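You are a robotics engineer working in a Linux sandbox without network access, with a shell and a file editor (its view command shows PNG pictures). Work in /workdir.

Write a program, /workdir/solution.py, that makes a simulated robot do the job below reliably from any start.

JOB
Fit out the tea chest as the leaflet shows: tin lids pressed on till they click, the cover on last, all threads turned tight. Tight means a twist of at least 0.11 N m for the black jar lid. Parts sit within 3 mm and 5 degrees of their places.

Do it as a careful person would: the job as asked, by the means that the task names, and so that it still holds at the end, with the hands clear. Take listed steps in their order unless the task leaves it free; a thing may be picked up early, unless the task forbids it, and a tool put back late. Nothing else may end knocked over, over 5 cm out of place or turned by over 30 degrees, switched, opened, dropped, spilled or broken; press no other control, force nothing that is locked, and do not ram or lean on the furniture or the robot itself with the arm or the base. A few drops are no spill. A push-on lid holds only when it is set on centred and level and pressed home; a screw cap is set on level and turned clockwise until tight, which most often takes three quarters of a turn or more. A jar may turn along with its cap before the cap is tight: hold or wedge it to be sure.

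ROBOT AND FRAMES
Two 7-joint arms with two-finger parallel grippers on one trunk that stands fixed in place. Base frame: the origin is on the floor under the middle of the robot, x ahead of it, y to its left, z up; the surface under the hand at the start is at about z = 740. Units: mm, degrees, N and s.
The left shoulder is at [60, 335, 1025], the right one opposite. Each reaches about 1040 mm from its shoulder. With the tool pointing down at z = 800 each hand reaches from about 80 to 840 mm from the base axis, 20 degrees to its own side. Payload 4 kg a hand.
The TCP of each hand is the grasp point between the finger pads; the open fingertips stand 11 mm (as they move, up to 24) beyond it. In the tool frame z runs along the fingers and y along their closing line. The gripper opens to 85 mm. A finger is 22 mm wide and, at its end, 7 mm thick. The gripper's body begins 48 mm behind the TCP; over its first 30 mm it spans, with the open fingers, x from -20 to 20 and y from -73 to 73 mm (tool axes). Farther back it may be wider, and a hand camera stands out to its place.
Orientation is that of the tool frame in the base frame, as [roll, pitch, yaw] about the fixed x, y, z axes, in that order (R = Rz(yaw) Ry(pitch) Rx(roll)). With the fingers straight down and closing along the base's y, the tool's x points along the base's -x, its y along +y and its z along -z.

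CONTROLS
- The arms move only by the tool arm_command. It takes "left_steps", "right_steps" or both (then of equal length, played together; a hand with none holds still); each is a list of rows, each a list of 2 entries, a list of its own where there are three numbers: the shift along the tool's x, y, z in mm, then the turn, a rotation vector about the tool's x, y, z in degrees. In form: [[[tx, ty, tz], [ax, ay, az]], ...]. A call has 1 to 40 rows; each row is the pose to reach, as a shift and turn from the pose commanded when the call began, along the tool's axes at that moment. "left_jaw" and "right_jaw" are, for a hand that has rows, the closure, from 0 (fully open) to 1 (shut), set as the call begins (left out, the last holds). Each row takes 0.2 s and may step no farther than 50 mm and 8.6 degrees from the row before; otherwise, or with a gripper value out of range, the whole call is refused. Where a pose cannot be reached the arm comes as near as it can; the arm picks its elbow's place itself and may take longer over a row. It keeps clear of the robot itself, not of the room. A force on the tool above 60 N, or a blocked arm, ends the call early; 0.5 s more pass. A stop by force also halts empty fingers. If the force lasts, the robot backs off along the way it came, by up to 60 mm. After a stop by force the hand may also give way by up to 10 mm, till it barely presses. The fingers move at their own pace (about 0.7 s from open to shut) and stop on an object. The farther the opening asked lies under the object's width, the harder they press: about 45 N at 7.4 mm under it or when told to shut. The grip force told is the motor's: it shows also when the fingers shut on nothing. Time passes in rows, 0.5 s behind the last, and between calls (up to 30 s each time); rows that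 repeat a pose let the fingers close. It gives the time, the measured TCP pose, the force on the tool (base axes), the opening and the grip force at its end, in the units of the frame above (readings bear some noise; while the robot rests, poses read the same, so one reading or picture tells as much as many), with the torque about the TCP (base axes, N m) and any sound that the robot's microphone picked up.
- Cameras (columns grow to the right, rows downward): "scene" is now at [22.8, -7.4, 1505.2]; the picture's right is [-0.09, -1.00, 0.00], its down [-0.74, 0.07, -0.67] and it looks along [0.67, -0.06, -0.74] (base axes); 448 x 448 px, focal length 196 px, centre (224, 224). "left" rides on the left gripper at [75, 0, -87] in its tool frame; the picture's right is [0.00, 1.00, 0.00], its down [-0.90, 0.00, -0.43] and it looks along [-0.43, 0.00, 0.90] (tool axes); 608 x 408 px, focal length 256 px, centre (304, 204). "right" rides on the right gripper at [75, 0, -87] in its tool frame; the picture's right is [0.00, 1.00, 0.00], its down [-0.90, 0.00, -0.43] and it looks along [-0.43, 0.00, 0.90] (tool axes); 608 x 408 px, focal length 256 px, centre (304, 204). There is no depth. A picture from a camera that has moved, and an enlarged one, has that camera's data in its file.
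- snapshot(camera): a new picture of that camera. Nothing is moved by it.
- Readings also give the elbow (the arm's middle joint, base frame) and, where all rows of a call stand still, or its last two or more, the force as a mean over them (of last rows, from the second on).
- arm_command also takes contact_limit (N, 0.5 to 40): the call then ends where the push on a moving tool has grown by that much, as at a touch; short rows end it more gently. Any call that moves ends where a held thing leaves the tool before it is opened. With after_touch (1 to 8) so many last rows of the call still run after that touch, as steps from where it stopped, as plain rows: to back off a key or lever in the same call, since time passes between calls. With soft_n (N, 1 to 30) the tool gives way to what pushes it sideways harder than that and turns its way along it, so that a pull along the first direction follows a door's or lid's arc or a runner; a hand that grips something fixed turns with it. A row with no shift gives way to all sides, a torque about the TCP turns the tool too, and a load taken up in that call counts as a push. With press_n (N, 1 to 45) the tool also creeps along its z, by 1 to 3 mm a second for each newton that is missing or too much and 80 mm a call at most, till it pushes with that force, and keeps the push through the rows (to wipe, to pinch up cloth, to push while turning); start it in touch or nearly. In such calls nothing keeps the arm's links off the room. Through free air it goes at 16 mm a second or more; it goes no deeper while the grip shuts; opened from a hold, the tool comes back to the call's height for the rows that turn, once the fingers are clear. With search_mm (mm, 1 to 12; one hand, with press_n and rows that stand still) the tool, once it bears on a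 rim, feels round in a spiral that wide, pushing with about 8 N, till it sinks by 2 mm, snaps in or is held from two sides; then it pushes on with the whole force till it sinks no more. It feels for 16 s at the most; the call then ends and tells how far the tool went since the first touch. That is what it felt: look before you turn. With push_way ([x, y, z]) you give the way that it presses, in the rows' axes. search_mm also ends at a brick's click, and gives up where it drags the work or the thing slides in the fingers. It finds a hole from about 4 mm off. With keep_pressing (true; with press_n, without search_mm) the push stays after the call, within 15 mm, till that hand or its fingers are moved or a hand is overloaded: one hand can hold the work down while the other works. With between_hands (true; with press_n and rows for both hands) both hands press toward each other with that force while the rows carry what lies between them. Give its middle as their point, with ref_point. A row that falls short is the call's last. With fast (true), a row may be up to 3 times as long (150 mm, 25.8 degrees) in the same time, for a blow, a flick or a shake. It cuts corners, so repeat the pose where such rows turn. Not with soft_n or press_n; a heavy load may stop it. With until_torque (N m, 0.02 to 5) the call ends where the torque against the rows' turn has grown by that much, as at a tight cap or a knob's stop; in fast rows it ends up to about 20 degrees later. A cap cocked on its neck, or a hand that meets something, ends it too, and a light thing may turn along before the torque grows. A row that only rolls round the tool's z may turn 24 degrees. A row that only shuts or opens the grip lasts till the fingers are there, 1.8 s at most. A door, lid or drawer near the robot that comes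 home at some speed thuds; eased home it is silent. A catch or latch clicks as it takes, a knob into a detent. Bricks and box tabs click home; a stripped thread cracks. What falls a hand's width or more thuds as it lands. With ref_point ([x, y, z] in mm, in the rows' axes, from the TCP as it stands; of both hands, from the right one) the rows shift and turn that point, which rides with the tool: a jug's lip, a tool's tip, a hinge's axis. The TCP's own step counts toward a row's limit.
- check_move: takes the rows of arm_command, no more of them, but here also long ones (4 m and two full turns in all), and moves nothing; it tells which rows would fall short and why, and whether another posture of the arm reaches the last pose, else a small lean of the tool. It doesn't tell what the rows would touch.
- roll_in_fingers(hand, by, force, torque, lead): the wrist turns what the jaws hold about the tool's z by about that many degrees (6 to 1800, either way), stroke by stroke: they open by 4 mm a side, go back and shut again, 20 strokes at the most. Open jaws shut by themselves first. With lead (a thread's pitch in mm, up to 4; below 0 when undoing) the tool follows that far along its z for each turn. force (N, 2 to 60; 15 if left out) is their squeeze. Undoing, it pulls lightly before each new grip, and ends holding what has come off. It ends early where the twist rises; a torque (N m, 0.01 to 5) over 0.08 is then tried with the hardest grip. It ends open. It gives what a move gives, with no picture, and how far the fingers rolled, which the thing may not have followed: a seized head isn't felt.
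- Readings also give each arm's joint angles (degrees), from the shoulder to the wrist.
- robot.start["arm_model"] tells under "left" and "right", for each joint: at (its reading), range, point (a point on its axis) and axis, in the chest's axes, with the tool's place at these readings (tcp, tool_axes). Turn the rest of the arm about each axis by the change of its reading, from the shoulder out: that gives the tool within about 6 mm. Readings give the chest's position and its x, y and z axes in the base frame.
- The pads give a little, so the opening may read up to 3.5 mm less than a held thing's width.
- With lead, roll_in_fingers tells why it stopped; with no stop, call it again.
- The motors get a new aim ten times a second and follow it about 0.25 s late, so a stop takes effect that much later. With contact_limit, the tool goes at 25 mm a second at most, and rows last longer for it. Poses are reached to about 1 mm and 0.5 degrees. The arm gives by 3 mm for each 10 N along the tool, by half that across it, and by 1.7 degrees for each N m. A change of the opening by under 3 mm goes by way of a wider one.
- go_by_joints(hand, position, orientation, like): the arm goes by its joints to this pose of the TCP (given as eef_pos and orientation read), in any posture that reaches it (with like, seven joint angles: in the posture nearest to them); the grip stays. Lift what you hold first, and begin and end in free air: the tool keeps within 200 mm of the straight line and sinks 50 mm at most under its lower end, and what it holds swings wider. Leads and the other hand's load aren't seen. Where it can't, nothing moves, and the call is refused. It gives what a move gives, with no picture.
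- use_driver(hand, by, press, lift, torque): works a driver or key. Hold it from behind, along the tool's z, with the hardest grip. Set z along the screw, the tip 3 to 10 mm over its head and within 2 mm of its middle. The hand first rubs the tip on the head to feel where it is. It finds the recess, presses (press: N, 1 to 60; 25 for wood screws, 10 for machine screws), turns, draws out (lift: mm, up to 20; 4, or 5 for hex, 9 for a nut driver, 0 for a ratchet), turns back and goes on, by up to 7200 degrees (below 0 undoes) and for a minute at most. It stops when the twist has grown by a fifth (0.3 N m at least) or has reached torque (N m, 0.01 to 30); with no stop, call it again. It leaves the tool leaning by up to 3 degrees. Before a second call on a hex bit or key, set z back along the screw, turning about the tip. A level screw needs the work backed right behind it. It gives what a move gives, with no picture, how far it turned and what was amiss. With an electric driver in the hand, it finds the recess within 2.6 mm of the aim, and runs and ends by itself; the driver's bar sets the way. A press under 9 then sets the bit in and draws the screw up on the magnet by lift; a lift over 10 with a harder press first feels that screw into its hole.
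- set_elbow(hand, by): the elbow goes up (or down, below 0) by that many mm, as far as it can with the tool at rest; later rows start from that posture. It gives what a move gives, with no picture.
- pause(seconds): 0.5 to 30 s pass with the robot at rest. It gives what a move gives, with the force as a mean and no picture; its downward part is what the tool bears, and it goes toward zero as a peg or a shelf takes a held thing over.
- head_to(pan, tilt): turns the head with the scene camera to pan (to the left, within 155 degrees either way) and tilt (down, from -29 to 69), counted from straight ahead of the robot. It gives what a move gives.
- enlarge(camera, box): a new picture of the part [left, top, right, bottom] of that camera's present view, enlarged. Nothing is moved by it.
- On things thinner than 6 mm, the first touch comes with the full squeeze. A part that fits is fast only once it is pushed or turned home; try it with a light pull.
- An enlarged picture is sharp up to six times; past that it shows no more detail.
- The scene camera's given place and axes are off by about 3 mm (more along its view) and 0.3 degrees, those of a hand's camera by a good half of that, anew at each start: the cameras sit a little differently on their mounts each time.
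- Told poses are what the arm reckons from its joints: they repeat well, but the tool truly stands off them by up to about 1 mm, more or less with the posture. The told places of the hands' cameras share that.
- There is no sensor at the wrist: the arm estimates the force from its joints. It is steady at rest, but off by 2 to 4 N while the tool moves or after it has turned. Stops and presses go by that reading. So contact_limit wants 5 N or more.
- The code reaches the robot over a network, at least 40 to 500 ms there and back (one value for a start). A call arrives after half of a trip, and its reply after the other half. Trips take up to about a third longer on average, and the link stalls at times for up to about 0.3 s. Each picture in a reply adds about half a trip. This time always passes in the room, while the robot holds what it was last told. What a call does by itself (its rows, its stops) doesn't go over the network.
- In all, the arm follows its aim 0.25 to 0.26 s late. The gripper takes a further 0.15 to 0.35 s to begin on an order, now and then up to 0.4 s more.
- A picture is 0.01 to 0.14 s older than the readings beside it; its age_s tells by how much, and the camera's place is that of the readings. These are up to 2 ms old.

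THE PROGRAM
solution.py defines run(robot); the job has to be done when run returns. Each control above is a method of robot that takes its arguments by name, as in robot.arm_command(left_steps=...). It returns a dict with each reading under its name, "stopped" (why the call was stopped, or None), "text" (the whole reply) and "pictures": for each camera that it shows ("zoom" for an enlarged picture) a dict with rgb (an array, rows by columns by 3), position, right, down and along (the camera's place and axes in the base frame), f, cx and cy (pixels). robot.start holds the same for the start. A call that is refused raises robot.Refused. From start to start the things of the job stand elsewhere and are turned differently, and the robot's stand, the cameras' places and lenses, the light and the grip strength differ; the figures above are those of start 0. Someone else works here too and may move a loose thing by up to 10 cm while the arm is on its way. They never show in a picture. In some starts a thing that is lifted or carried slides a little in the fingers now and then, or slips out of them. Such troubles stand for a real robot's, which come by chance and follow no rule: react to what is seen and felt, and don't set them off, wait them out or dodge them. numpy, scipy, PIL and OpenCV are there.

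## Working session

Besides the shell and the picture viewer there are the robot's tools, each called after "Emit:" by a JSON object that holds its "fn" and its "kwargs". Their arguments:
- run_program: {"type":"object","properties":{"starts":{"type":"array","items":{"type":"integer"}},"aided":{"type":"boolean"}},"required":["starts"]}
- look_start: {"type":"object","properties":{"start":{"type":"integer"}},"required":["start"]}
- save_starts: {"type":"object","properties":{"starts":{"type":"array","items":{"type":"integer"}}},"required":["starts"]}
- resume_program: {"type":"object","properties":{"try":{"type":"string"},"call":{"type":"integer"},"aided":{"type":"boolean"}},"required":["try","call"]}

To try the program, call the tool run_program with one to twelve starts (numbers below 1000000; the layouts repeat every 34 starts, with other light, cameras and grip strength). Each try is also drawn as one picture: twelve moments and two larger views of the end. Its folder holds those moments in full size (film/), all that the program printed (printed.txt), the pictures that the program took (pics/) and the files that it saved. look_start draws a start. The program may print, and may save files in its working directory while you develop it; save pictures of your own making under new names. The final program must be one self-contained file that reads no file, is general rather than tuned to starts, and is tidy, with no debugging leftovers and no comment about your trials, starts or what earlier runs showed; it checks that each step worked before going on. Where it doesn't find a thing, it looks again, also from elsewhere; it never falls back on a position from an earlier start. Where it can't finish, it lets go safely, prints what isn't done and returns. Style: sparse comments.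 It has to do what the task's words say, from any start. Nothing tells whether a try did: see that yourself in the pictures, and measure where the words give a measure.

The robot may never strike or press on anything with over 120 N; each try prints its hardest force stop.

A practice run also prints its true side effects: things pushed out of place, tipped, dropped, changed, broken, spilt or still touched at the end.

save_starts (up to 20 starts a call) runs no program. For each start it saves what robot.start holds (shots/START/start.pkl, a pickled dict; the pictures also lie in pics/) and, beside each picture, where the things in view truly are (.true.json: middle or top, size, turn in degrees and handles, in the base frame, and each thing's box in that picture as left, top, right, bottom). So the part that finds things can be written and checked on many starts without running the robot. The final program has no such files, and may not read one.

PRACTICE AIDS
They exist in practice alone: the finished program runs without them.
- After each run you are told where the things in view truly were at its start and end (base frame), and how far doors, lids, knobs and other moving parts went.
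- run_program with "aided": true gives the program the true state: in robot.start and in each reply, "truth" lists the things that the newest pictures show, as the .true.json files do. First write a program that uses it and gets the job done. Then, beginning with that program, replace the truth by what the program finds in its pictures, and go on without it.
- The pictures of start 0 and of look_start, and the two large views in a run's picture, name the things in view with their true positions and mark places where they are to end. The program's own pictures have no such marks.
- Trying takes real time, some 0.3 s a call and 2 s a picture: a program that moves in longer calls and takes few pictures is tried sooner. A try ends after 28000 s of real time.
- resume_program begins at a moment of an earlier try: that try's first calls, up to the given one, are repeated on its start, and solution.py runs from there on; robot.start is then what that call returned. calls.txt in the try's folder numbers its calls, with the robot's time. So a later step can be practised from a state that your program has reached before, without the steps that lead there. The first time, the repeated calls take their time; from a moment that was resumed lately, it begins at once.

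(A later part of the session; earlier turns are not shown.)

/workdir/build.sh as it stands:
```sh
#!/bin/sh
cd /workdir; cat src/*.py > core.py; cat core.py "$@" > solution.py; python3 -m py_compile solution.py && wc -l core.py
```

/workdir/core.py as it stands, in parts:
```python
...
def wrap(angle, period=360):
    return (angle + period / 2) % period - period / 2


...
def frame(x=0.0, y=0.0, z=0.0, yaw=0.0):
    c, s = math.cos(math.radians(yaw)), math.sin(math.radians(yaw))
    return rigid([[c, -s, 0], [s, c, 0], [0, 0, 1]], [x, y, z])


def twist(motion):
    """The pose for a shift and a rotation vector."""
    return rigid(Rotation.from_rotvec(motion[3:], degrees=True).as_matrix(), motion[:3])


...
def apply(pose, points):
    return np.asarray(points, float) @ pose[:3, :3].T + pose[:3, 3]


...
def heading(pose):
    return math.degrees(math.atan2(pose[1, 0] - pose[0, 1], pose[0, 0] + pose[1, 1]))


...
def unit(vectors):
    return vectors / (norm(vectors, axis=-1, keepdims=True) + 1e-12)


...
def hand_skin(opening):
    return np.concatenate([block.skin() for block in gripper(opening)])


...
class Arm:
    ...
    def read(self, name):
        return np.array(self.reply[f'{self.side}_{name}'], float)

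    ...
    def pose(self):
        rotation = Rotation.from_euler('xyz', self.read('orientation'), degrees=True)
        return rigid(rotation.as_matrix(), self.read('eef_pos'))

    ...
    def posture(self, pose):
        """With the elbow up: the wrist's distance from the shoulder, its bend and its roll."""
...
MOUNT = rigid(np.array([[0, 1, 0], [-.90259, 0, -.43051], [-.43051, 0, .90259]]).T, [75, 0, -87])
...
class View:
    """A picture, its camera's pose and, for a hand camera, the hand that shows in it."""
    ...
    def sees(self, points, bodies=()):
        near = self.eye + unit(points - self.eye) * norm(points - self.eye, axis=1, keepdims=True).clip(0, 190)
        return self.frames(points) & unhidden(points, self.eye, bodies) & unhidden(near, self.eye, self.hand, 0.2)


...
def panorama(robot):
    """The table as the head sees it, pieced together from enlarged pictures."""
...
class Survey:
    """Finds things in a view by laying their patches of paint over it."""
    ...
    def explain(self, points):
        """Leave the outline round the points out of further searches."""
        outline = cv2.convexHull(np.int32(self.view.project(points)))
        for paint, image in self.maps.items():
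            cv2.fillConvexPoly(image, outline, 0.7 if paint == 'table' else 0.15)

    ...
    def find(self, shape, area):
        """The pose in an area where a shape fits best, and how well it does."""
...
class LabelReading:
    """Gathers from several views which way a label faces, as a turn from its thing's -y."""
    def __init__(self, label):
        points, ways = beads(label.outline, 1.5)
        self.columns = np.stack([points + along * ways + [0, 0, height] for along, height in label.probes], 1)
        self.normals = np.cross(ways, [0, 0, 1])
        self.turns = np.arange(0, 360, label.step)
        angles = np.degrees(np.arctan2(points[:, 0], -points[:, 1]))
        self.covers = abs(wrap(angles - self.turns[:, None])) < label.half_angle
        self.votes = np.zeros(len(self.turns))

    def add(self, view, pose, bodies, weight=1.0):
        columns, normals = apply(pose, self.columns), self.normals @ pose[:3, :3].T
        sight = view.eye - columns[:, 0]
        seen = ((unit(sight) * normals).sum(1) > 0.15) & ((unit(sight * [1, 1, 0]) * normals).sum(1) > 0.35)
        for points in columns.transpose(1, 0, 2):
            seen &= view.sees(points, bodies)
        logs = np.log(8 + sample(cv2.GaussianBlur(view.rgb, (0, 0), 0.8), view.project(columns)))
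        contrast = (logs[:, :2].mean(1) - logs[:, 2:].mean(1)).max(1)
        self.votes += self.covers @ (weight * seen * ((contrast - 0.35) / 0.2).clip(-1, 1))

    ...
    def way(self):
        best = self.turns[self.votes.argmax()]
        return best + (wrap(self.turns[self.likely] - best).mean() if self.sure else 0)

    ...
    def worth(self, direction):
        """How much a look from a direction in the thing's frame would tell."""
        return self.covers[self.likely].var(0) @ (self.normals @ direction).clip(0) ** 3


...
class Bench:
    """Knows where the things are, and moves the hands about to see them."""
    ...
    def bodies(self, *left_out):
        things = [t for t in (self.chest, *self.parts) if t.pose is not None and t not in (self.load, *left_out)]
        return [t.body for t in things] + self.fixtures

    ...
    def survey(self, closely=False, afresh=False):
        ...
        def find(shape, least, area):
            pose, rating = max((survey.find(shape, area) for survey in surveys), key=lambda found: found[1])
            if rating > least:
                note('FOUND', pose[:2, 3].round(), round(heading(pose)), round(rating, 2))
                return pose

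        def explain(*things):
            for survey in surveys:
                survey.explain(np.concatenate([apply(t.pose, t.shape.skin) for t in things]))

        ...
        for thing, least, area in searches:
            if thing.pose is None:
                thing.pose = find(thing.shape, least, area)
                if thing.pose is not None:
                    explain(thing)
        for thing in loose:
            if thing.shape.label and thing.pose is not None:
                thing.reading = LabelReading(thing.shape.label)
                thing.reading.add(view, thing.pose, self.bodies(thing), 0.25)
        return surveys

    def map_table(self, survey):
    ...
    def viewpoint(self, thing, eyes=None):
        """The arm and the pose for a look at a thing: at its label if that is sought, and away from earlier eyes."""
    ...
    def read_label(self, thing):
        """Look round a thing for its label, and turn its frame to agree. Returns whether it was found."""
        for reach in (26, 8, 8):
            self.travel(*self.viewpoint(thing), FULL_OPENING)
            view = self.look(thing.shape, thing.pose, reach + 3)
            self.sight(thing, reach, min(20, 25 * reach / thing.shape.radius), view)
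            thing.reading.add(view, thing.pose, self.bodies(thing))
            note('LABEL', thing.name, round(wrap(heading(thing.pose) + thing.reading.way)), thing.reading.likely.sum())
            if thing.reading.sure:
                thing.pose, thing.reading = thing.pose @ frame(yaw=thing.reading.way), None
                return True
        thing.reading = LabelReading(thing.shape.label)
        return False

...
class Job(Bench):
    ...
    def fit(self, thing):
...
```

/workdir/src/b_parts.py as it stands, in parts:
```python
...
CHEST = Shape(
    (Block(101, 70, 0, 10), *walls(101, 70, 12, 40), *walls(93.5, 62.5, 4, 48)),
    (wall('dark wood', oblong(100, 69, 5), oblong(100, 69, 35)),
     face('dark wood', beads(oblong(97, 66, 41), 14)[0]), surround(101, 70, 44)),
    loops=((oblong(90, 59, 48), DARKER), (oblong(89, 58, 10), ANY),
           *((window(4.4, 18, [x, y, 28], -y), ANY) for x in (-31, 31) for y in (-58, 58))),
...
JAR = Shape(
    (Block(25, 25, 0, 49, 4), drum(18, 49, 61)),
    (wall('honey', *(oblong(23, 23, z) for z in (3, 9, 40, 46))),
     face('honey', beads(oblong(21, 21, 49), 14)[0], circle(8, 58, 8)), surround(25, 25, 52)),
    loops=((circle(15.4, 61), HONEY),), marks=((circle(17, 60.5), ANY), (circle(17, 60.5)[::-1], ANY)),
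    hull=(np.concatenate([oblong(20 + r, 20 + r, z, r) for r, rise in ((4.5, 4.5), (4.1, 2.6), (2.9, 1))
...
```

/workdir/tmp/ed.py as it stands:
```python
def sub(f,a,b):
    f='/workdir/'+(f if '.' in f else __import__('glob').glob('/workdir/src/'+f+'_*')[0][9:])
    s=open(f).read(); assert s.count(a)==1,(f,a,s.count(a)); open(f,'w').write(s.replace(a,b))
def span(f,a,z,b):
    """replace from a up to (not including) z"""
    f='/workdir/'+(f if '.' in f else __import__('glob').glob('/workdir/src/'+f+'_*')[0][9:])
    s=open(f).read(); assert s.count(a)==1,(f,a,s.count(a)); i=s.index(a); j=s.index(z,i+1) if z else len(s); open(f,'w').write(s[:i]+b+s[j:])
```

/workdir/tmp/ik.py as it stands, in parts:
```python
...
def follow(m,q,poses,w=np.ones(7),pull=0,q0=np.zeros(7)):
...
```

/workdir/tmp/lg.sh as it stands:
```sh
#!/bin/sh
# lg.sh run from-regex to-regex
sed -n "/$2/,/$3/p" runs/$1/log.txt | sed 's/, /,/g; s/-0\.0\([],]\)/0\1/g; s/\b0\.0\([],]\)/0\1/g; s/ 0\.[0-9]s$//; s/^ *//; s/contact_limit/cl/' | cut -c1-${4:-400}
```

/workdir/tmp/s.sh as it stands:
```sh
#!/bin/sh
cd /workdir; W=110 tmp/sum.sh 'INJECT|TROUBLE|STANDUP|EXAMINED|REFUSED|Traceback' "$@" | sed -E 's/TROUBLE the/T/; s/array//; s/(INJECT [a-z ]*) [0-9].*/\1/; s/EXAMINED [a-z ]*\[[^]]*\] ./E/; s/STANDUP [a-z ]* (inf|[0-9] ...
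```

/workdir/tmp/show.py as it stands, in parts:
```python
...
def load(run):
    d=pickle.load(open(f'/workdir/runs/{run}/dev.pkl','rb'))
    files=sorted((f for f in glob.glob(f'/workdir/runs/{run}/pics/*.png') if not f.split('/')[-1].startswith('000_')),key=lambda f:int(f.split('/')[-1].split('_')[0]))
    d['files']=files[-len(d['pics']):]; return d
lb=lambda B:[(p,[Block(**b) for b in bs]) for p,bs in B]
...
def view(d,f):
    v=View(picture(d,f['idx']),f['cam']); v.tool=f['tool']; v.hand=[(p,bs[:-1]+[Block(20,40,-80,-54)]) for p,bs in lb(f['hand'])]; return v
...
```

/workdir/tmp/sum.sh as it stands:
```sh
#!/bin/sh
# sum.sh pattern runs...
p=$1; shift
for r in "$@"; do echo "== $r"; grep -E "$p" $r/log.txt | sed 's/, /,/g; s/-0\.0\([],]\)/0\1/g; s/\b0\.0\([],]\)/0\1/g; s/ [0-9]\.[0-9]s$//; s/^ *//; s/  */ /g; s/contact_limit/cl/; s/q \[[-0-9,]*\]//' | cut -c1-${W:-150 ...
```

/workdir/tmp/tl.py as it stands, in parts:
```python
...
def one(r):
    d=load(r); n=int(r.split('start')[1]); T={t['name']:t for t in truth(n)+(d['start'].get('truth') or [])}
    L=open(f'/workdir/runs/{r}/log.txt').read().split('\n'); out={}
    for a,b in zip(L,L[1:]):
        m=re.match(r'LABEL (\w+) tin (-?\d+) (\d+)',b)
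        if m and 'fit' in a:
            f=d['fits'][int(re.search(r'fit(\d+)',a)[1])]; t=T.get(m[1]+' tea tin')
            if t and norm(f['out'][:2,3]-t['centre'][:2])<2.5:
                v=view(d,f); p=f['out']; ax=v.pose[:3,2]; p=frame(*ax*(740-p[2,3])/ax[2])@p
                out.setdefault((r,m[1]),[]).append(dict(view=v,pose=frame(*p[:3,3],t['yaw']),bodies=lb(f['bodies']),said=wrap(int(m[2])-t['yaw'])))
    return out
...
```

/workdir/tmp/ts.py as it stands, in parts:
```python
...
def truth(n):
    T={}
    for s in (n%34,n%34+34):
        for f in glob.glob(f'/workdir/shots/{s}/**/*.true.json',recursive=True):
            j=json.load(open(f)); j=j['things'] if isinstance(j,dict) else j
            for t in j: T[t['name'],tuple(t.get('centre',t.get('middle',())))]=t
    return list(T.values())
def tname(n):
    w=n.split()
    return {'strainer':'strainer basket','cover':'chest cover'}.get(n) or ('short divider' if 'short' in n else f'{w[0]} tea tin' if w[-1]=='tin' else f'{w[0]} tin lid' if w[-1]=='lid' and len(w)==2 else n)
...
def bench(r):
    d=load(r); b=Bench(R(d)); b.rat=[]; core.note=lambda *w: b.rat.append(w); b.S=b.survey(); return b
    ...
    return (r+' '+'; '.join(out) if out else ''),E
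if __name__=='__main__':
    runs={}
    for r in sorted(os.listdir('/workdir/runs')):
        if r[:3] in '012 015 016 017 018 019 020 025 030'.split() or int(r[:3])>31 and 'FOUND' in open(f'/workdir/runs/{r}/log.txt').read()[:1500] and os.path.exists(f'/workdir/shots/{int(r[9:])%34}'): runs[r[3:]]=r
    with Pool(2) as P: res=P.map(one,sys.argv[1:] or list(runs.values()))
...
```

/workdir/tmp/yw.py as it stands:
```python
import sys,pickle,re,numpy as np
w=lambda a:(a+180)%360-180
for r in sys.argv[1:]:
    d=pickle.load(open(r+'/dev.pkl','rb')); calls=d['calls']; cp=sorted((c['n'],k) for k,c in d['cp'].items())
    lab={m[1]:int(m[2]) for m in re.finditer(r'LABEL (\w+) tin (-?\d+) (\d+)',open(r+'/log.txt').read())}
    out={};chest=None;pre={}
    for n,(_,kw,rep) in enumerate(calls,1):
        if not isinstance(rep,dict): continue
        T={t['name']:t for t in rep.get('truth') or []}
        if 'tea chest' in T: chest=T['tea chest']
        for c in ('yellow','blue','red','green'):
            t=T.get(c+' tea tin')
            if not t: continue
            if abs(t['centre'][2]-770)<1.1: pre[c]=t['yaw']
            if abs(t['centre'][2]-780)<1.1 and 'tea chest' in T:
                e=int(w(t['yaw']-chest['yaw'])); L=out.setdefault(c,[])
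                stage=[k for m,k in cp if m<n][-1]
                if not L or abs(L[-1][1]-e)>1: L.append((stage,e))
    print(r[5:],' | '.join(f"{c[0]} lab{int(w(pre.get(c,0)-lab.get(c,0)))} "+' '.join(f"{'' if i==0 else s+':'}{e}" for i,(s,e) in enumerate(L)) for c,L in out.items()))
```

```bash
cd /workdir/tmp && sed -i 's/ or int(r\[:3\])>31 and .*: runs\[r/: runs[r/' ts.py && timeout 570 python3 ts.py $(cd ../runs; ls -d 030* 033* 034* 035* 038*)
```

```text
27 runs
030_start69 red tin 13 [np.float64(0.85)]; yellow lid 14 [np.float64(0.75)]; blue lid 15 [np.float64(0.86)]
033_start75 long divider 16 [np.float64(0.82)]; left short divider 13 [np.float64(0.93)]; right short divider 14 [np.float64(0.91)]; strainer 18 [np.float64(0.88)]; cover 15 [np.float64(0.83)]
035_start86 cover 13 [np.float64(0.81)]
tea chest err [ 5. 10.] rating [0.74 0.8  0.88]
long divider err [ 6. 16.] rating [0.76 0.81 0.84]
left short divider err [ 5. 13.] rating [0.88 0.9  0.94]
right short divider err [ 5. 14.] rating [0.88 0.9  0.92]
honey jar err [ 5. 10.] rating [0.43 0.52 0.72]
drip cup err [ 6. 12.] rating [0.87 0.89 0.92]
black jar lid err [3. 4.] rating [0.88 0.89 0.9 ]
strainer err [ 6. 18.] rating [0.8  0.81 0.83]
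yellow tin err [ 5. 11.] rating [0.51 0.66 0.8 ]
blue tin err [ 4. 10.] rating [0.52 0.64 0.79]
red tin err [ 4. 13.] rating [0.65 0.73 0.82]
green tin err [ 4. 12.] rating [0.62 0.67 0.84]
yellow lid err [ 4. 14.] rating [0.75 0.79 0.86]
blue lid err [ 4. 15.] rating [0.82 0.85 0.89]
red lid err [ 5. 11.] rating [0.8  0.81 0.86]
green lid err [ 5. 13.] rating [0.88 0.89 0.93]
cover err [ 6. 15.] rating [0.75 0.8  0.87]
```

Emit:
{"fn": "run_program", "kwargs": {"starts": [54,60,116,103,107,110], "aided": true}}

```text
start 54: the program ran to its end; ended at 704 s after 403 calls; force stops 0; side effects: none; picture: runs/041_start54/film.png
truly, at the start (base frame, mm): tea chest middle [472.0, 54.0, 764.0], turned -143.0 degrees; long divider middle [615.0, 302.0, 767.0], turned -75.0 degrees; short divider middle [574.0, 291.0, 767.0], turned -75.0 degrees; short divider middle [534.0, 280.0, 767.0], turned -75.0 degrees; green tea tin middle [449.0, -398.0, 770.0], turned 158.0 degrees; red tea tin middle [470.0, -188.0, 770.0], turned 16.0 degrees; blue tea tin middle [755.0, -449.0, 770.0], turned -48.0 degrees; yellow tea tin middle [552.0, -450.0, 770.0], turned 45.0 degrees; honey jar middle [744.0, -237.0, 770.0], turned 177.0 degrees; drip cup middle [741.0, 369.0, 765.0], turned 83.0 degrees; strainer basket middle [450.0, 349.0, 762.0], turned 90.0 degrees; chest cover middle [838.0, 170.0, 774.0], turned 170.0 degrees; green tin lid middle [663.0, -121.0, 747.0], turned -115.0 degrees; red tin lid middle [646.0, -534.0, 747.0], turned 119.0 degrees; blue tin lid middle [562.0, -331.0, 747.0], turned 62.0 degrees; yellow tin lid middle [653.0, -378.0, 747.0], turned -169.0 degrees
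truly, at the end (base frame, mm): tea chest middle [472.0, 54.0, 764.0], turned -143.0 degrees; long divider middle [473.0, 53.0, 769.0], turned -143.0 degrees; short divider middle [447.0, 35.0, 769.0], turned -53.0 degrees; short divider middle [498.0, 72.0, 769.0], turned -53.0 degrees; green tea tin middle [542.0, 66.0, 780.0], turned -144.0 degrees; red tea tin middle [491.0, 29.0, 780.0], turned -143.0 degrees; blue tea tin middle [442.0, -8.0, 780.0], turned -142.0 degrees; yellow tea tin middle [506.0, 116.0, 780.0], turned -143.0 degrees; honey jar middle [454.0, 79.0, 780.0], turned -144.0 degrees; drip cup middle [405.0, 42.0, 775.0], turned 90.0 degrees; strainer basket middle [403.0, 42.0, 790.0], turned 36.0 degrees; chest cover middle [473.0, 54.0, 814.0], turned -144.0 degrees; green tin lid middle [542.0, 66.0, 808.0], turned -108.0 degrees; red tin lid middle [491.0, 29.0, 808.0], turned 127.0 degrees; blue tin lid middle [442.0, -8.0, 808.0], turned 70.0 degrees; yellow tin lid middle [506.0, 116.0, 808.0], turned -178.0 degrees

start 60: the program ran to its end; ended at 840 s after 423 calls; force stops 0; side effects: none; picture: runs/041_start60/film.png
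truly, at the start (base frame, mm): tea chest middle [605.0, 2.0, 764.0], turned -88.0 degrees; long divider middle [567.0, 278.0, 767.0], turned -101.0 degrees; short divider middle [525.0, 286.0, 767.0], turned -101.0 degrees; short divider middle [484.0, 294.0, 767.0], turned -101.0 degrees; green tea tin middle [653.0, -179.0, 770.0], turned 22.0 degrees; red tea tin middle [507.0, -250.0, 770.0], turned -90.0 degrees; blue tea tin middle [362.0, -305.0, 770.0], turned 31.0 degrees; yellow tea tin middle [459.0, -167.0, 770.0], turned -134.0 degrees; honey jar middle [745.0, -37.0, 770.0], turned -25.0 degrees; drip cup middle [740.0, 440.0, 765.0], turned -70.0 degrees; strainer basket middle [656.0, 436.0, 762.0], turned -9.0 degrees; chest cover middle [834.0, 168.0, 774.0], turned 29.0 degrees; green tin lid middle [505.0, -335.0, 747.0], turned 148.0 degrees; red tin lid middle [632.0, -370.0, 747.0], turned -105.0 degrees; blue tin lid middle [622.0, -287.0, 747.0], turned 115.0 degrees; yellow tin lid middle [447.0, -495.0, 747.0], turned 62.0 degrees
truly, at the end (base frame, mm): tea chest middle [605.0, 2.0, 764.0], turned -88.0 degrees; long divider middle [606.0, 2.0, 769.0], turned -88.0 degrees; short divider middle [604.0, 33.0, 769.0], turned 2.0 degrees; short divider middle [606.0, -30.0, 769.0], turned -178.0 degrees; green tea tin middle [633.0, 64.0, 780.0], turned -86.0 degrees; red tea tin middle [638.0, 2.0, 780.0], turned -88.0 degrees; blue tea tin middle [638.0, -58.0, 780.0], turned -87.0 degrees; yellow tea tin middle [572.0, 62.0, 780.0], turned -87.0 degrees; honey jar middle [575.0, 1.0, 780.0], turned -179.0 degrees; drip cup middle [577.0, -62.0, 775.0], turned -173.0 degrees; strainer basket middle [577.0, -62.0, 790.0], turned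 -22.0 degrees; chest cover middle [606.0, 2.0, 814.0], turned 92.0 degrees; green tin lid middle [633.0, 64.0, 808.0], turned 148.0 degrees; red tin lid middle [638.0, 2.0, 808.0], turned -100.0 degrees; blue tin lid middle [638.0, -58.0, 808.0], turned 117.0 degrees; yellow tin lid middle [572.0, 62.0, 808.0], turned 64.0 degrees
Trouble with the drip cup: the drip cup was not found.

start 116: the program ran to its end; ended at 723 s after 403 calls; force stops 0; side effects: none; picture: runs/041_start116/film.png
truly, at the start (base frame, mm): tea chest middle [572.0, 86.0, 764.0], turned -18.0 degrees; long divider middle [694.0, 328.0, 767.0], turned -94.0 degrees; short divider middle [652.0, 331.0, 767.0], turned -94.0 degrees; short divider middle [610.0, 334.0, 767.0], turned -94.0 degrees; green tea tin middle [753.0, 57.0, 770.0], turned 115.0 degrees; red tea tin middle [782.0, -283.0, 770.0], turned -20.0 degrees; blue tea tin middle [488.0, -269.0, 770.0], turned -119.0 degrees; yellow tea tin middle [677.0, -259.0, 770.0], turned -68.0 degrees; honey jar middle [671.0, -63.0, 770.0], turned 106.0 degrees; drip cup middle [534.0, 379.0, 765.0], turned 141.0 degrees; strainer basket middle [637.0, 550.0, 762.0], turned -20.0 degrees; chest cover middle [855.0, 228.0, 774.0], turned -18.0 degrees; green tin lid middle [420.0, -372.0, 747.0], turned 83.0 degrees; red tin lid middle [588.0, -354.0, 747.0], turned -132.0 degrees; blue tin lid middle [544.0, -106.0, 747.0], turned 47.0 degrees; yellow tin lid middle [568.0, -474.0, 747.0], turned 108.0 degrees
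truly, at the end (base frame, mm): tea chest middle [572.0, 86.0, 764.0], turned -19.0 degrees; long divider middle [572.0, 86.0, 769.0], turned -19.0 degrees; short divider middle [602.0, 75.0, 769.0], turned -109.0 degrees; short divider middle [543.0, 96.0, 769.0], turned -110.0 degrees; green tea tin middle [524.0, 136.0, 780.0], turned -20.0 degrees; red tea tin middle [583.0, 115.0, 780.0], turned -21.0 degrees; blue tea tin middle [642.0, 95.0, 780.0], turned -19.0 degrees; yellow tea tin middle [504.0, 77.0, 780.0], turned -19.0 degrees; honey jar middle [562.0, 57.0, 780.0], turned -20.0 degrees; drip cup middle [621.0, 36.0, 775.0], turned 137.0 degrees; strainer basket middle [621.0, 36.0, 790.0], turned -69.0 degrees; chest cover middle [572.0, 86.0, 814.0], turned -19.0 degrees; green tin lid middle [524.0, 136.0, 808.0], turned 78.0 degrees; red tin lid middle [583.0, 115.0, 808.0], turned -77.0 degrees; blue tin lid middle [642.0, 95.0, 808.0], turned 73.0 degrees; yellow tin lid middle [504.0, 77.0, 808.0], turned 88.0 degrees

start 103: the program ran to its end; ended at 782 s after 418 calls; force stops 0; side effects: none; picture: runs/041_start103/film.png
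truly, at the start (base frame, mm): tea chest middle [571.0, -76.0, 764.0], turned -94.0 degrees; long divider middle [576.0, 155.0, 767.0], turned -84.0 degrees; short divider middle [535.0, 151.0, 767.0], turned -84.0 degrees; short divider middle [493.0, 146.0, 767.0], turned -84.0 degrees; green tea tin middle [652.0, -250.0, 770.0], turned 160.0 degrees; red tea tin middle [714.0, -353.0, 770.0], turned -173.0 degrees; blue tea tin middle [460.0, -467.0, 770.0], turned -86.0 degrees; yellow tea tin middle [729.0, -137.0, 770.0], turned -174.0 degrees; honey jar middle [463.0, -231.0, 770.0], turned 82.0 degrees; drip cup middle [824.0, 270.0, 765.0], turned 135.0 degrees; strainer basket middle [624.0, 365.0, 762.0], turned -70.0 degrees; chest cover middle [797.0, 77.0, 774.0], turned 161.0 degrees; green tin lid middle [545.0, -527.0, 747.0], turned -49.0 degrees; red tin lid middle [515.0, -347.0, 747.0], turned 148.0 degrees; blue tin lid middle [698.0, -567.0, 747.0], turned 74.0 degrees; yellow tin lid middle [576.0, -671.0, 747.0], turned 51.0 degrees
truly, at the end (base frame, mm): tea chest middle [571.0, -76.0, 764.0], turned -95.0 degrees; long divider middle [572.0, -77.0, 769.0], turned -95.0 degrees; short divider middle [574.0, -45.0, 769.0], turned -5.0 degrees; short divider middle [568.0, -108.0, 769.0], turned -5.0 degrees; green tea tin middle [608.0, -17.0, 780.0], turned -95.0 degrees; red tea tin middle [601.0, -79.0, 780.0], turned -96.0 degrees; blue tea tin middle [598.0, -141.0, 780.0], turned -96.0 degrees; yellow tea tin middle [546.0, -12.0, 780.0], turned -96.0 degrees; honey jar middle [540.0, -73.0, 780.0], turned -96.0 degrees; drip cup middle [535.0, -135.0, 775.0], turned 40.0 degrees; strainer basket middle [534.0, -134.0,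 790.0], turned -75.0 degrees; chest cover middle [571.0, -77.0, 814.0], turned 85.0 degrees; green tin lid middle [608.0, -17.0, 808.0], turned -23.0 degrees; red tin lid middle [601.0, -79.0, 808.0], turned 158.0 degrees; blue tin lid middle [598.0, -141.0, 808.0], turned 98.0 degrees; yellow tin lid middle [546.0, -12.0, 808.0], turned 90.0 degrees
Trouble with the blue tin: the fingers met something over the blue tin.

start 107: the program ran to its end; ended at 644 s after 403 calls; force stops 0; side effects: none; picture: runs/041_start107/film.png
truly, at the start (base frame, mm): tea chest middle [600.0, 1.0, 764.0], turned -88.0 degrees; long divider middle [637.0, 257.0, 767.0], turned -67.0 degrees; short divider middle [598.0, 241.0, 767.0], turned -67.0 degrees; short divider middle [560.0, 225.0, 767.0], turned -67.0 degrees; green tea tin middle [405.0, -287.0, 770.0], turned -91.0 degrees; red tea tin middle [445.0, -78.0, 770.0], turned 69.0 degrees; blue tea tin middle [577.0, -202.0, 770.0], turned -73.0 degrees; yellow tea tin middle [428.0, 51.0, 770.0], turned 117.0 degrees; honey jar middle [776.0, 67.0, 770.0], turned 43.0 degrees; drip cup middle [617.0, 455.0, 765.0], turned -122.0 degrees; strainer basket middle [509.0, 425.0, 762.0], turned -162.0 degrees; chest cover middle [812.0, 265.0, 774.0], turned 54.0 degrees; green tin lid middle [378.0, -167.0, 747.0], turned 136.0 degrees; red tin lid middle [631.0, -415.0, 747.0], turned -112.0 degrees; blue tin lid middle [778.0, -493.0, 747.0], turned 148.0 degrees; yellow tin lid middle [645.0, -517.0, 747.0], turned 120.0 degrees
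truly, at the end (base frame, mm): tea chest middle [599.0, 1.0, 764.0], turned -89.0 degrees; long divider middle [600.0, 1.0, 769.0], turned -89.0 degrees; short divider middle [600.0, -31.0, 769.0], turned 1.0 degrees; short divider middle [599.0, 32.0, 769.0], turned 1.0 degrees; green tea tin middle [629.0, 63.0, 780.0], turned -88.0 degrees; red tea tin middle [630.0, 1.0, 780.0], turned -88.0 degrees; blue tea tin middle [631.0, -61.0, 780.0], turned -88.0 degrees; yellow tea tin middle [567.0, 63.0, 780.0], turned -89.0 degrees; honey jar middle [568.0, 0.0, 780.0], turned -89.0 degrees; drip cup middle [570.0, -62.0, 775.0], turned -90.0 degrees; strainer basket middle [570.0, -64.0, 790.0], turned 169.0 degrees; chest cover middle [599.0, 1.0, 814.0], turned 91.0 degrees; green tin lid middle [629.0, 63.0, 808.0], turned 107.0 degrees; red tin lid middle [630.0, 1.0, 808.0], turned -110.0 degrees; blue tin lid middle [631.0, -61.0, 808.0], turned 120.0 degrees; yellow tin lid middle [567.0, 63.0, 808.0], turned 122.0 degrees

start 110: the program ran to its end; ended at 745 s after 454 calls; force stops 0; side effects: none; picture: runs/041_start110/film.png
truly, at the start (base frame, mm): tea chest middle [652.0, 88.0, 764.0], turned 91.0 degrees; long divider middle [719.0, 333.0, 767.0], turned -96.0 degrees; short divider middle [677.0, 337.0, 767.0], turned -96.0 degrees; short divider middle [635.0, 342.0, 767.0], turned -96.0 degrees; green tea tin middle [775.0, -318.0, 770.0], turned -83.0 degrees; red tea tin middle [428.0, -254.0, 770.0], turned -26.0 degrees; blue tea tin middle [784.0, -37.0, 770.0], turned 142.0 degrees; yellow tea tin middle [481.0, 33.0, 770.0], turned 160.0 degrees; honey jar middle [708.0, -120.0, 770.0], turned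 -92.0 degrees; drip cup middle [460.0, 267.0, 765.0], turned -86.0 degrees; strainer basket middle [652.0, 468.0, 762.0], turned 71.0 degrees; chest cover middle [887.0, 199.0, 774.0], turned 170.0 degrees; green tin lid middle [555.0, -278.0, 747.0], turned -71.0 degrees; red tin lid middle [436.0, -85.0, 747.0], turned 134.0 degrees; blue tin lid middle [678.0, -497.0, 747.0], turned -117.0 degrees; yellow tin lid middle [572.0, -421.0, 747.0], turned -71.0 degrees
truly, at the end (base frame, mm): tea chest middle [652.0, 89.0, 764.0], turned 90.0 degrees; long divider middle [652.0, 89.0, 769.0], turned -90.0 degrees; short divider middle [652.0, 57.0, 769.0], turned 0.0 degrees; short divider middle [652.0, 120.0, 769.0], turned 180.0 degrees; green tea tin middle [621.0, 27.0, 780.0], turned 90.0 degrees; red tea tin middle [621.0, 88.0, 780.0], turned 90.0 degrees; blue tea tin middle [623.0, 151.0, 780.0], turned 89.0 degrees; yellow tea tin middle [684.0, 27.0, 780.0], turned 88.0 degrees; honey jar middle [682.0, 89.0, 780.0], turned 90.0 degrees; drip cup middle [683.0, 151.0, 775.0], turned -86.0 degrees; strainer basket middle [683.0, 151.0, 790.0], turned 71.0 degrees; chest cover middle [653.0, 88.0, 814.0], turned 90.0 degrees; green tin lid middle [621.0, 27.0, 808.0], turned -71.0 degrees; red tin lid middle [621.0, 88.0, 808.0], turned 149.0 degrees; blue tin lid middle [623.0, 151.0, 808.0], turned -118.0 degrees; yellow tin lid middle [684.0, 27.0, 808.0], turned -72.0 degrees
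Trouble with the blue tin: the blue tin was not found.
```

```bash
cd /workdir; python3 tmp/yw.py runs/041*; grep -c set_elbow runs/041*/log.txt; grep -c go_by runs/041*/log.txt; cat > tmp/el2.py <<'E'
from ik import *
for r in sys.argv[1:]:
    d=pickle.load(open(r+'/dev.pkl','rb'))
    class R: start=d['start']
    a=Arm(R,'right'); m=d['start']['arm_model']['right']; E=[];H=[]
    f=[c for c in d['cp'].values() if c['fixtures']][0]['fixtures'][2][0][1,3]
    for n,(name,kw,rep) in enumerate(d['calls'],1):
        if not isinstance(rep,dict) or 'right_elbow' not in rep: continue
        st=kw.get('right_steps',[])
        if len(st)>3:
            P=[a.pose@twist(np.ravel(s)) for s in st]
            E.append((int(follow(m,a.read('joint angles'),P)[1][:,1].min()),n)); H.append((int(min(apply(p,hand_skin(85.))[:,1].min() for p in P)),n))
        a.reply=rep
    print(r,'fence',f,'elbow',sorted(E)[:2],'hand',sorted(H)[:2])
E
python3 tmp/el2.py runs/041*
```

```text
041_start103 y lab-2 -1 | b lab0 0 | r lab-1 -1 | g lab-1 0
041_start107 y lab0 0 | b lab1 1 | r lab1 1 | g lab1 1
041_start110 y lab-2 -2 | b lab0 -1 | r lab0 0 | g lab1 1
041_start116 y lab0 0 | b lab-1 0 | r lab-2 -2 | g lab0 -1
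041_start54 y lab-1 -1 | b lab0 1 | r lab-1 0 | g lab-1 -1
041_start60 y lab0 1 | b lab1 1 | r lab0 0 | g lab2 2
runs/041_start103/log.txt:0
runs/041_start107/log.txt:0
runs/041_start110/log.txt:0
runs/041_start116/log.txt:0
runs/041_start54/log.txt:1
runs/041_start60/log.txt:0
runs/041_start103/log.txt:1
runs/041_start107/log.txt:1
runs/041_start110/log.txt:0
runs/041_start116/log.txt:0
runs/041_start54/log.txt:2
runs/041_start60/log.txt:1
runs/041_start103 fence -825.0 elbow [(-606, 318), (-605, 322)] hand [(-714, 317), (-714, 318)]
runs/041_start107 fence -741.0 elbow [(-499, 140), (-499, 144)] hand [(-633, 361), (-632, 175)]
runs/041_start110 fence -681.0 elbow [(-539, 375), (-537, 370)] hand [(-638, 433), (-618, 389)]
runs/041_start116 fence -627.0 elbow [(-443, 3), (-440, 91)] hand [(-602, 317), (-602, 340)]
runs/041_start54 fence -729.0 elbow [(-495, 341), (-494, 345)] hand [(-630, 180), (-630, 204)]
runs/041_start60 fence -735.0 elbow [(-476, 14), (-474, 92)] hand [(-640, 191), (-640, 241)]
```

```bash
cd /workdir; tmp/lg.sh 041_start60 'CHECKPOINT honey jar call' 'PLAN honey' 170; tmp/lg.sh 041_start103 'CHECKPOINT blue tin call' 'CHECKPOINT blue tin 1' 190;  grep -A12 "CHECKPOINT blue tin 1" runs/041_start103/log.txt | grep -c FOUND; tmp/s.sh runs/041_start60 runs/041_start110;  tmp/lg.sh 041_start60 'CHECKPOINT drip cup call' 'CHECKPOINT drip cup 1' 190 | tail -9
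```

```text
CHECKPOINT honey jar call 90
#91 t173.2 l  21 {'jaw': 0.0} [481.9,530.5,1080.7] F [2.6,0.8,-2.3] w 85.0 0.1 q [43,74,-16,87,-11]
#92 t178.5 r  22 {'jaw': 0.0} [778.2,1.3,875.9] F [1.0,-0.8,1.7] w 85.0 0.1 q [-23,42,13,54,18]
fit36 p39 honey jar d [1.1,-3.47,0.69,0,0,13.73] at [745.1,-37.0,740.7] 65.3 share 0.97 n 174 
LABEL honey jar 65 1
PLAN honey jar 23.9 right 15
CHECKPOINT blue tin call 226
#227 t443.3 r  17 {'jaw': 0.0} [437.0,-424.1,874.2] F [-1.1,1.2,0.7] w 85.1 0.1 q [-39,110,25,48,109]
fit103 p93 blue tin d [-1.03,-2.01,-0.77,0,0,0] at [459.7,-467.2,739.2] 0.0 share 0.76 n 186 
LABEL blue tin -86 6
PLAN blue tin 4.8 right 0
#229 t449.8 r  22 {'jaw': 0.25} [459.7,-467.1,864.8] F [0.8,-0.6,2.2] w 64.5 0.0 q [-4,106,2,45,11]
fit104 p94 blue tin d [-0.14,0.51,-0.2,0,0,0] at [460.0,-466.7,739.8] -86.5 share 0.89 n 186 
#231 t451.9 r  4  [460.7,-466.5,834.4] F [0.1,-0.7,2.3] w 64.5 0.0 q [-3,108,2,40,10]
#232 t454.0 r  9 {'cl': 8} [460.2,-466.9,818.8] F [-0.1,-1.0,2.5] w 64.5 0.7 q [-3,109,3,37,10] TOUCH
TROUBLE the fingers met something over the blue tin
#233 t455.4 r  1 {'jaw': 0.12} [460.4,-466.6,818.9] F [0,0.2,0.6] w 74.4 0.0 q [-3,109,3,37,10]
#234 t457.5 r  6  [460.9,-466.7,864.7] F [-0.1,-0.7,-1.9] w 74.4 0.1 q [-4,106,2,45,11]
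CHECKPOINT blue tin 1 call 234
8

== runs/041_start60 | T drip cup was not found
== runs/041_start110 | T blue tin was not found

#116 t226.7 l  15 {'jaw': 0.25} [739.0,438.6,864.7] F [2.4,1.6,-1.3] w 64.4 0.0 q [32,35,-28,84,-26]
fit47 p49 drip cup d [0.89,0.74,-1.2,0,0,0] at [739.9,440.0,738.8] -0.0 share 1.00 n 248 
#118 t229.1 l  4  [740.7,440.3,835.1] F [1.1,2.3,-0.2] w 64.4 0.2 q [33,36,-30,82,-25]
#119 t231.7 l  9 {'cl': 8} [740.6,440.2,801.0] F [0.2,-1.3,1.3] w 64.4 0.2 q [33,38,-30,78,-24]
fit48 p50 drip cup d [-4.54,2.94,-0.44,0,0,0] at [735.8,443.3,739.6] -0.0 share 0.09 n 248 BAD
TROUBLE the drip cup was not found
#121 t234.2 l  1 {'jaw': 0.12} [740.9,440.3,801.6] F [-0.2,-2.3,0] w 74.5 0.1 q [33,38,-30,78,-24]
#122 t236.5 l  7  [740.5,440.3,865.6] F [1.5,0,-2.0] w 74.5 0.2 q [33,33,-29,86,-26]
CHECKPOINT drip cup 1 call 122
```

```bash
cd /workdir/tmp; python3 - <<'E'
from show import *
for r,name,a,b in(('041_start60','drip cup',116,124),('041_start103','blue tea tin',230,236)):
    d=load(r); print([(n,[t['centre'] for t in c[2].get('truth') or [] if t['name']==name]) for n,c in enumerate(d['calls'],1) if a<n<b])
E
cat > jl.py <<'E'
from ts import *
def one(r):
    d=load(r); n=int(r.split('start')[1]); T={t['name']:t for t in truth(n)+(d['start'].get('truth') or [])}['honey jar']
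    L=open(f'/workdir/runs/{r}/log.txt').read().split('PLAN honey')[0].split('\n'); out=[]
    s=Survey(panorama(R(d))); b=Bench(R(d)); b.map_table(s); c=s.find(CHEST,b.area)[0]; s.explain(apply(c,CHEST.skin)); p,_=s.find(JAR,b.area)
    fix=lambda p:p@frame(yaw=90*round(wrap(T['yaw']-heading(p))/90))
    out.append(dict(view=s.view,pose=fix(p),bodies=[(c,CHEST.blocks)],w=.25,err=wrap(heading(fix(p))-T['yaw'])))
    for a,b in zip(L,L[1:]):
        if b.startswith('LABEL honey') and 'fit' in a:
            f=d['fits'][int(re.search(r'fit(\d+)',a)[1])]
            if norm(f['out'][:2,3]-T['centre'][:2])<2.5:
                v=view(d,f); p=f['out']; ax=v.pose[:3,2]; p=frame(*ax*(740-p[2,3])/ax[2])@p
                out.append(dict(view=v,pose=fix(p),bodies=lb(f['bodies']),w=1))
    return r,out
if __name__=='__main__':
    runs=[r for r in sorted(os.listdir('/workdir/runs')) if r[:3] in('030','033','034','035','038','041')]
    O=dict(Pool(4).map(one,runs)); pickle.dump(O,open('jl.pkl','wb'))
    for r,V in O.items():
        o=[]
        for v in V:
            L=LabelReading(JAR.label); L.add(v['view'],v['pose'],v['bodies'],v['w']); o.append(L.votes.round(1).tolist())
        print(r[9:],round(V[0]['err']),*o)
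E
python3 jl.py; cd ..; python3 tmp/show.py 041_start60 36 48
```

```text
[(117, [[740.0, 440.0, 765.0]]), (118, [[809.0, 439.0, 765.0]]), (119, [[823.0, 439.0, 765.0]]), (120, [[823.0, 439.0, 765.0]]), (121, [[823.0, 439.0, 765.0]]), (122, [[823.0, 439.0, 765.0]]), (123, [[823.0, 439.0, 765.0]])]
[(231, [[482.0, -414.0, 770.0]]), (232, [[482.0, -414.0, 770.0]]), (233, [[483.0, -413.0, 770.0]]), (234, [[483.0, -413.0, 770.0]]), (235, [[483.0, -413.0, 770.0]])]
37 1 [0.0, 0.0, -5.8, -5.8] [0.0, -23.0, 0.0, 0.0]
51 1 [5.7, -5.8, 0.0, 0.0]
52 2 [3.3, 0.0, 0.0, 0.0] [0.0, 0.0, 0.0, -23.0]
53 -1 [5.2, 0.0, 0.0, -5.5] [23.0, 0.0, 0.0, 0.0]
68 8 [0.0, 0.0, -5.8, 0.0] [23.0, 0.0, 0.0, 0.0]
69 5 [0.0, -3.8, -5.8, 0.0] [0.0, 0.0, 0.0, -23.0] [23.0, 0.0, 0.0, 0.0]
71 6 [0.0, 0.0, -5.8, -5.8] [0.0, -23.0, 0.0, 0.0]
72 14 [0.0, -5.8, 0.0, 0.0] [23.0, 0.0, 0.0, 0.0]
73 6 [0.0, 0.0, -5.8, -5.8] [23.0, 0.0, 0.0, 0.0]
74 6 [0.0, 0.0, -5.8, -5.8] [23.0, 0.0, 0.0, 0.0]
75 -12 [0.0, 0.0, -5.8, -5.8] [23.0, 0.0, 0.0, 0.0]
76 -7 [5.1, 0.0, 0.0, 0.0] [23.0, 0.0, 0.0, -23.0]
76 -8 [5.3, 0.0, 0.0, 0.0] [23.0, 0.0, 0.0, -23.0]
77 4 [4.4, -5.7, 0.0, 0.0] [23.0, 0.0, 0.0, 0.0]
78 -6 [0.0, 0.0, 0.0, 0.0] [23.0, 0.0, 0.0, 0.0]
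79 -15 [0.0, 0.0, -5.8, 0.0] [0.0, 0.0, 0.0, -22.9] [23.0, 0.0, 0.0, 0.0]
80 3 [5.8, -5.8, 0.0, 0.0] [23.0, 0.0, 0.0, 0.0]
81 0 [5.8, 0.0, 0.0, -3.2] [23.0, 0.0, 0.0, -23.0]
82 9 [0.0, -5.8, -5.8, 0.0] [0.0, 0.0, 0.0, -22.2]
83 -3 [0.0, 0.0, 0.0, -5.8] [0.0, 0.0, -23.0, 0.0] [0.0, -23.0, 0.0, 0.0]
84 2 [0.0, -5.8, -5.8, 0.0] [0.0, 0.0, 0.0, -23.0]
85 1 [5.8, -5.8, 0.0, 0.0] [0.0, -23.0, 0.0, 0.0]
86 1 [5.6, 0.0, 0.0, 0.0] [0.0, -23.0, 0.0, 0.0]
87 -6 [3.6, 0.0, 0.0, -5.5] [23.0, 0.0, 0.0, 0.0]
20 1 [0.0, -5.8, 0.0, 0.0] [0.0, 0.0, -22.6, 0.0] [0.0, 0.0, 0.0, -23.0] [0.0, -23.0, 0.0, 0.0]
22 10 [0.6, -5.8, 0.0, 0.0] [23.0, 0.0, 0.0, 0.0]
26 -2 [-0.2, 0.0, 0.0, -5.8] [23.0, 0.0, 0.0, 0.0]
103 7 [0.0, -5.8, -5.8, 0.0] [0.0, 0.0, 0.0, -23.0]
107 0 [0.0, 0.0, -5.8, -5.8] [22.6, 0.0, 0.0, 0.0]
110 -8 [5.2, 0.0, 0.0, 0.0] [23.0, 0.0, 0.0, -23.0]
116 9 [0.0, -5.8, -5.8, 0.0] [0.0, 0.0, 0.0, -22.4]
54 2 [0.0, -5.8, 0.0, 0.0] [0.0, 0.0, -22.3, 0.0] [0.0, 0.0, 0.0, -23.0]
60 -13 [-3.8, 0.0, 0.0, -5.8] [0.0, 0.0, -23.0, 0.0]
```

View /workdir/tmp/m.png

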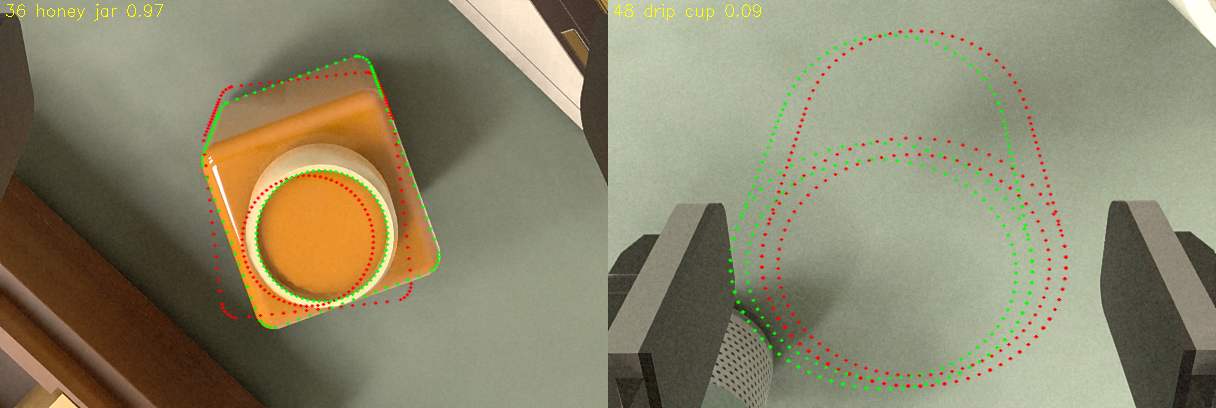

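```bash
cd /workdir/tmp && python3 - <<'E'
from ed import *
sub('e','''        self.votes = np.zeros(len(self.turns))

    def add(self, view, pose, bodies, weight=1.0):
''','''        self.votes = np.zeros(len(self.turns))
        self.hint = np.zeros(len(self.turns))   # votes from afar, which only tell where to look

    def poll(self, view, pose, bodies):
''')
sub('e','''        self.votes += self.covers @ (weight * seen * ((contrast''','''        return self.covers @ (seen * ((contrast''')
sub('e','''        return best + (wrap(self.turns[self.likely] - best).mean() if self.sure else 0)''','''        return best + wrap(self.turns[self.likely] - best).mean()''')
sub('e','''        return self.covers[self.likely].var(0) @ (self.normals''','''        odds = np.average(self.covers, 0, self.likely * np.exp(self.hint / 9))
        return odds * (1 - odds) @ (self.normals''')
sub('g','''thing.reading.add(view, thing.pose, self.bodies(thing), 0.25)''','''thing.reading.hint = thing.reading.poll(view, thing.pose, self.bodies(thing))''')
sub('g','''thing.reading.add(view, thing.pose, self.bodies(thing))''','''thing.reading.votes += thing.reading.poll(view, thing.pose, self.bodies(thing))''')
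sub('g','(26, 8, 8)','(26, 8, 8, 8)')
E
cd ..; ./build.sh dev.py; cd tmp; cat > sl.py <<'E'
"""simulated label reading (ideal contrast) on all logged layouts: views needed"""
from ts import *
def one(r):
    b=bench(r); n=int(r.split('start')[1]); T={t['name']:t for t in truth(n)+(b.robot.start.get('truth') or [])}; o=[]
    for a in b.arms: a.aim=a.rest
    for t in b.parts:
        if not t.reading or tname(t.name) not in T: continue
        L=t.reading; k=abs(wrap(L.turns+heading(t.pose)-T[tname(t.name)]['yaw'])).argmin()
        for i in range(1,6):
            a,p=b.viewpoint(t); v=View(b.cameras[a].lens,p@MOUNT,p,85.); a.aim=p
            a.reply=dict(a.reply,**{a.side+'_joint angles':[0]*6+[-a.sign*a.posture(p)[2]]})
            c,nn=apply(t.pose,L.columns),L.normals@t.pose[:3,:3].T; s=v.eye-c[:,0]
            seen=((unit(s)*nn).sum(1)>.15)&((unit(s*[1,1,0])*nn).sum(1)>.35)
            for P in c.transpose(1,0,2): seen&=v.sees(P,b.bodies(t))
            L.votes+=L.covers@(seen*(2.*L.covers[k]-1))
            if L.sure: break
        o.append(i)
    return n%34,''.join(map(str,o))
if __name__=='__main__':
    runs=[r for r in sorted(os.listdir('/workdir/runs')) if r[:3] in('030','033','034','035','038','041')]
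    print(sorted(Pool(3).map(one,runs)))
E
timeout 570 python3 sl.py
```

```text
1964 core.py
[(0, '21111'), (1, '21111'), (1, '21111'), (3, '21115'), (3, '21115'), (4, '11111'), (5, '11111'), (5, '11111'), (6, '11111'), (7, '21111'), (8, '11311'), (8, '11311'), (8, '11311'), (9, '11111'), (10, '11111'), (11, '21111'), (12, '11111'), (13, '11111'), (14, '21111'), (14, '21111'), (15, '31111'), (16, '11111'), (17, '11111'), (17, '11111'), (18, '11111'), (18, '11111'), (19, '11111'), (19, '11111'), (20, '31111'), (20, '31111'), (22, '15111'), (26, '11111'), (26, '31111')]
```

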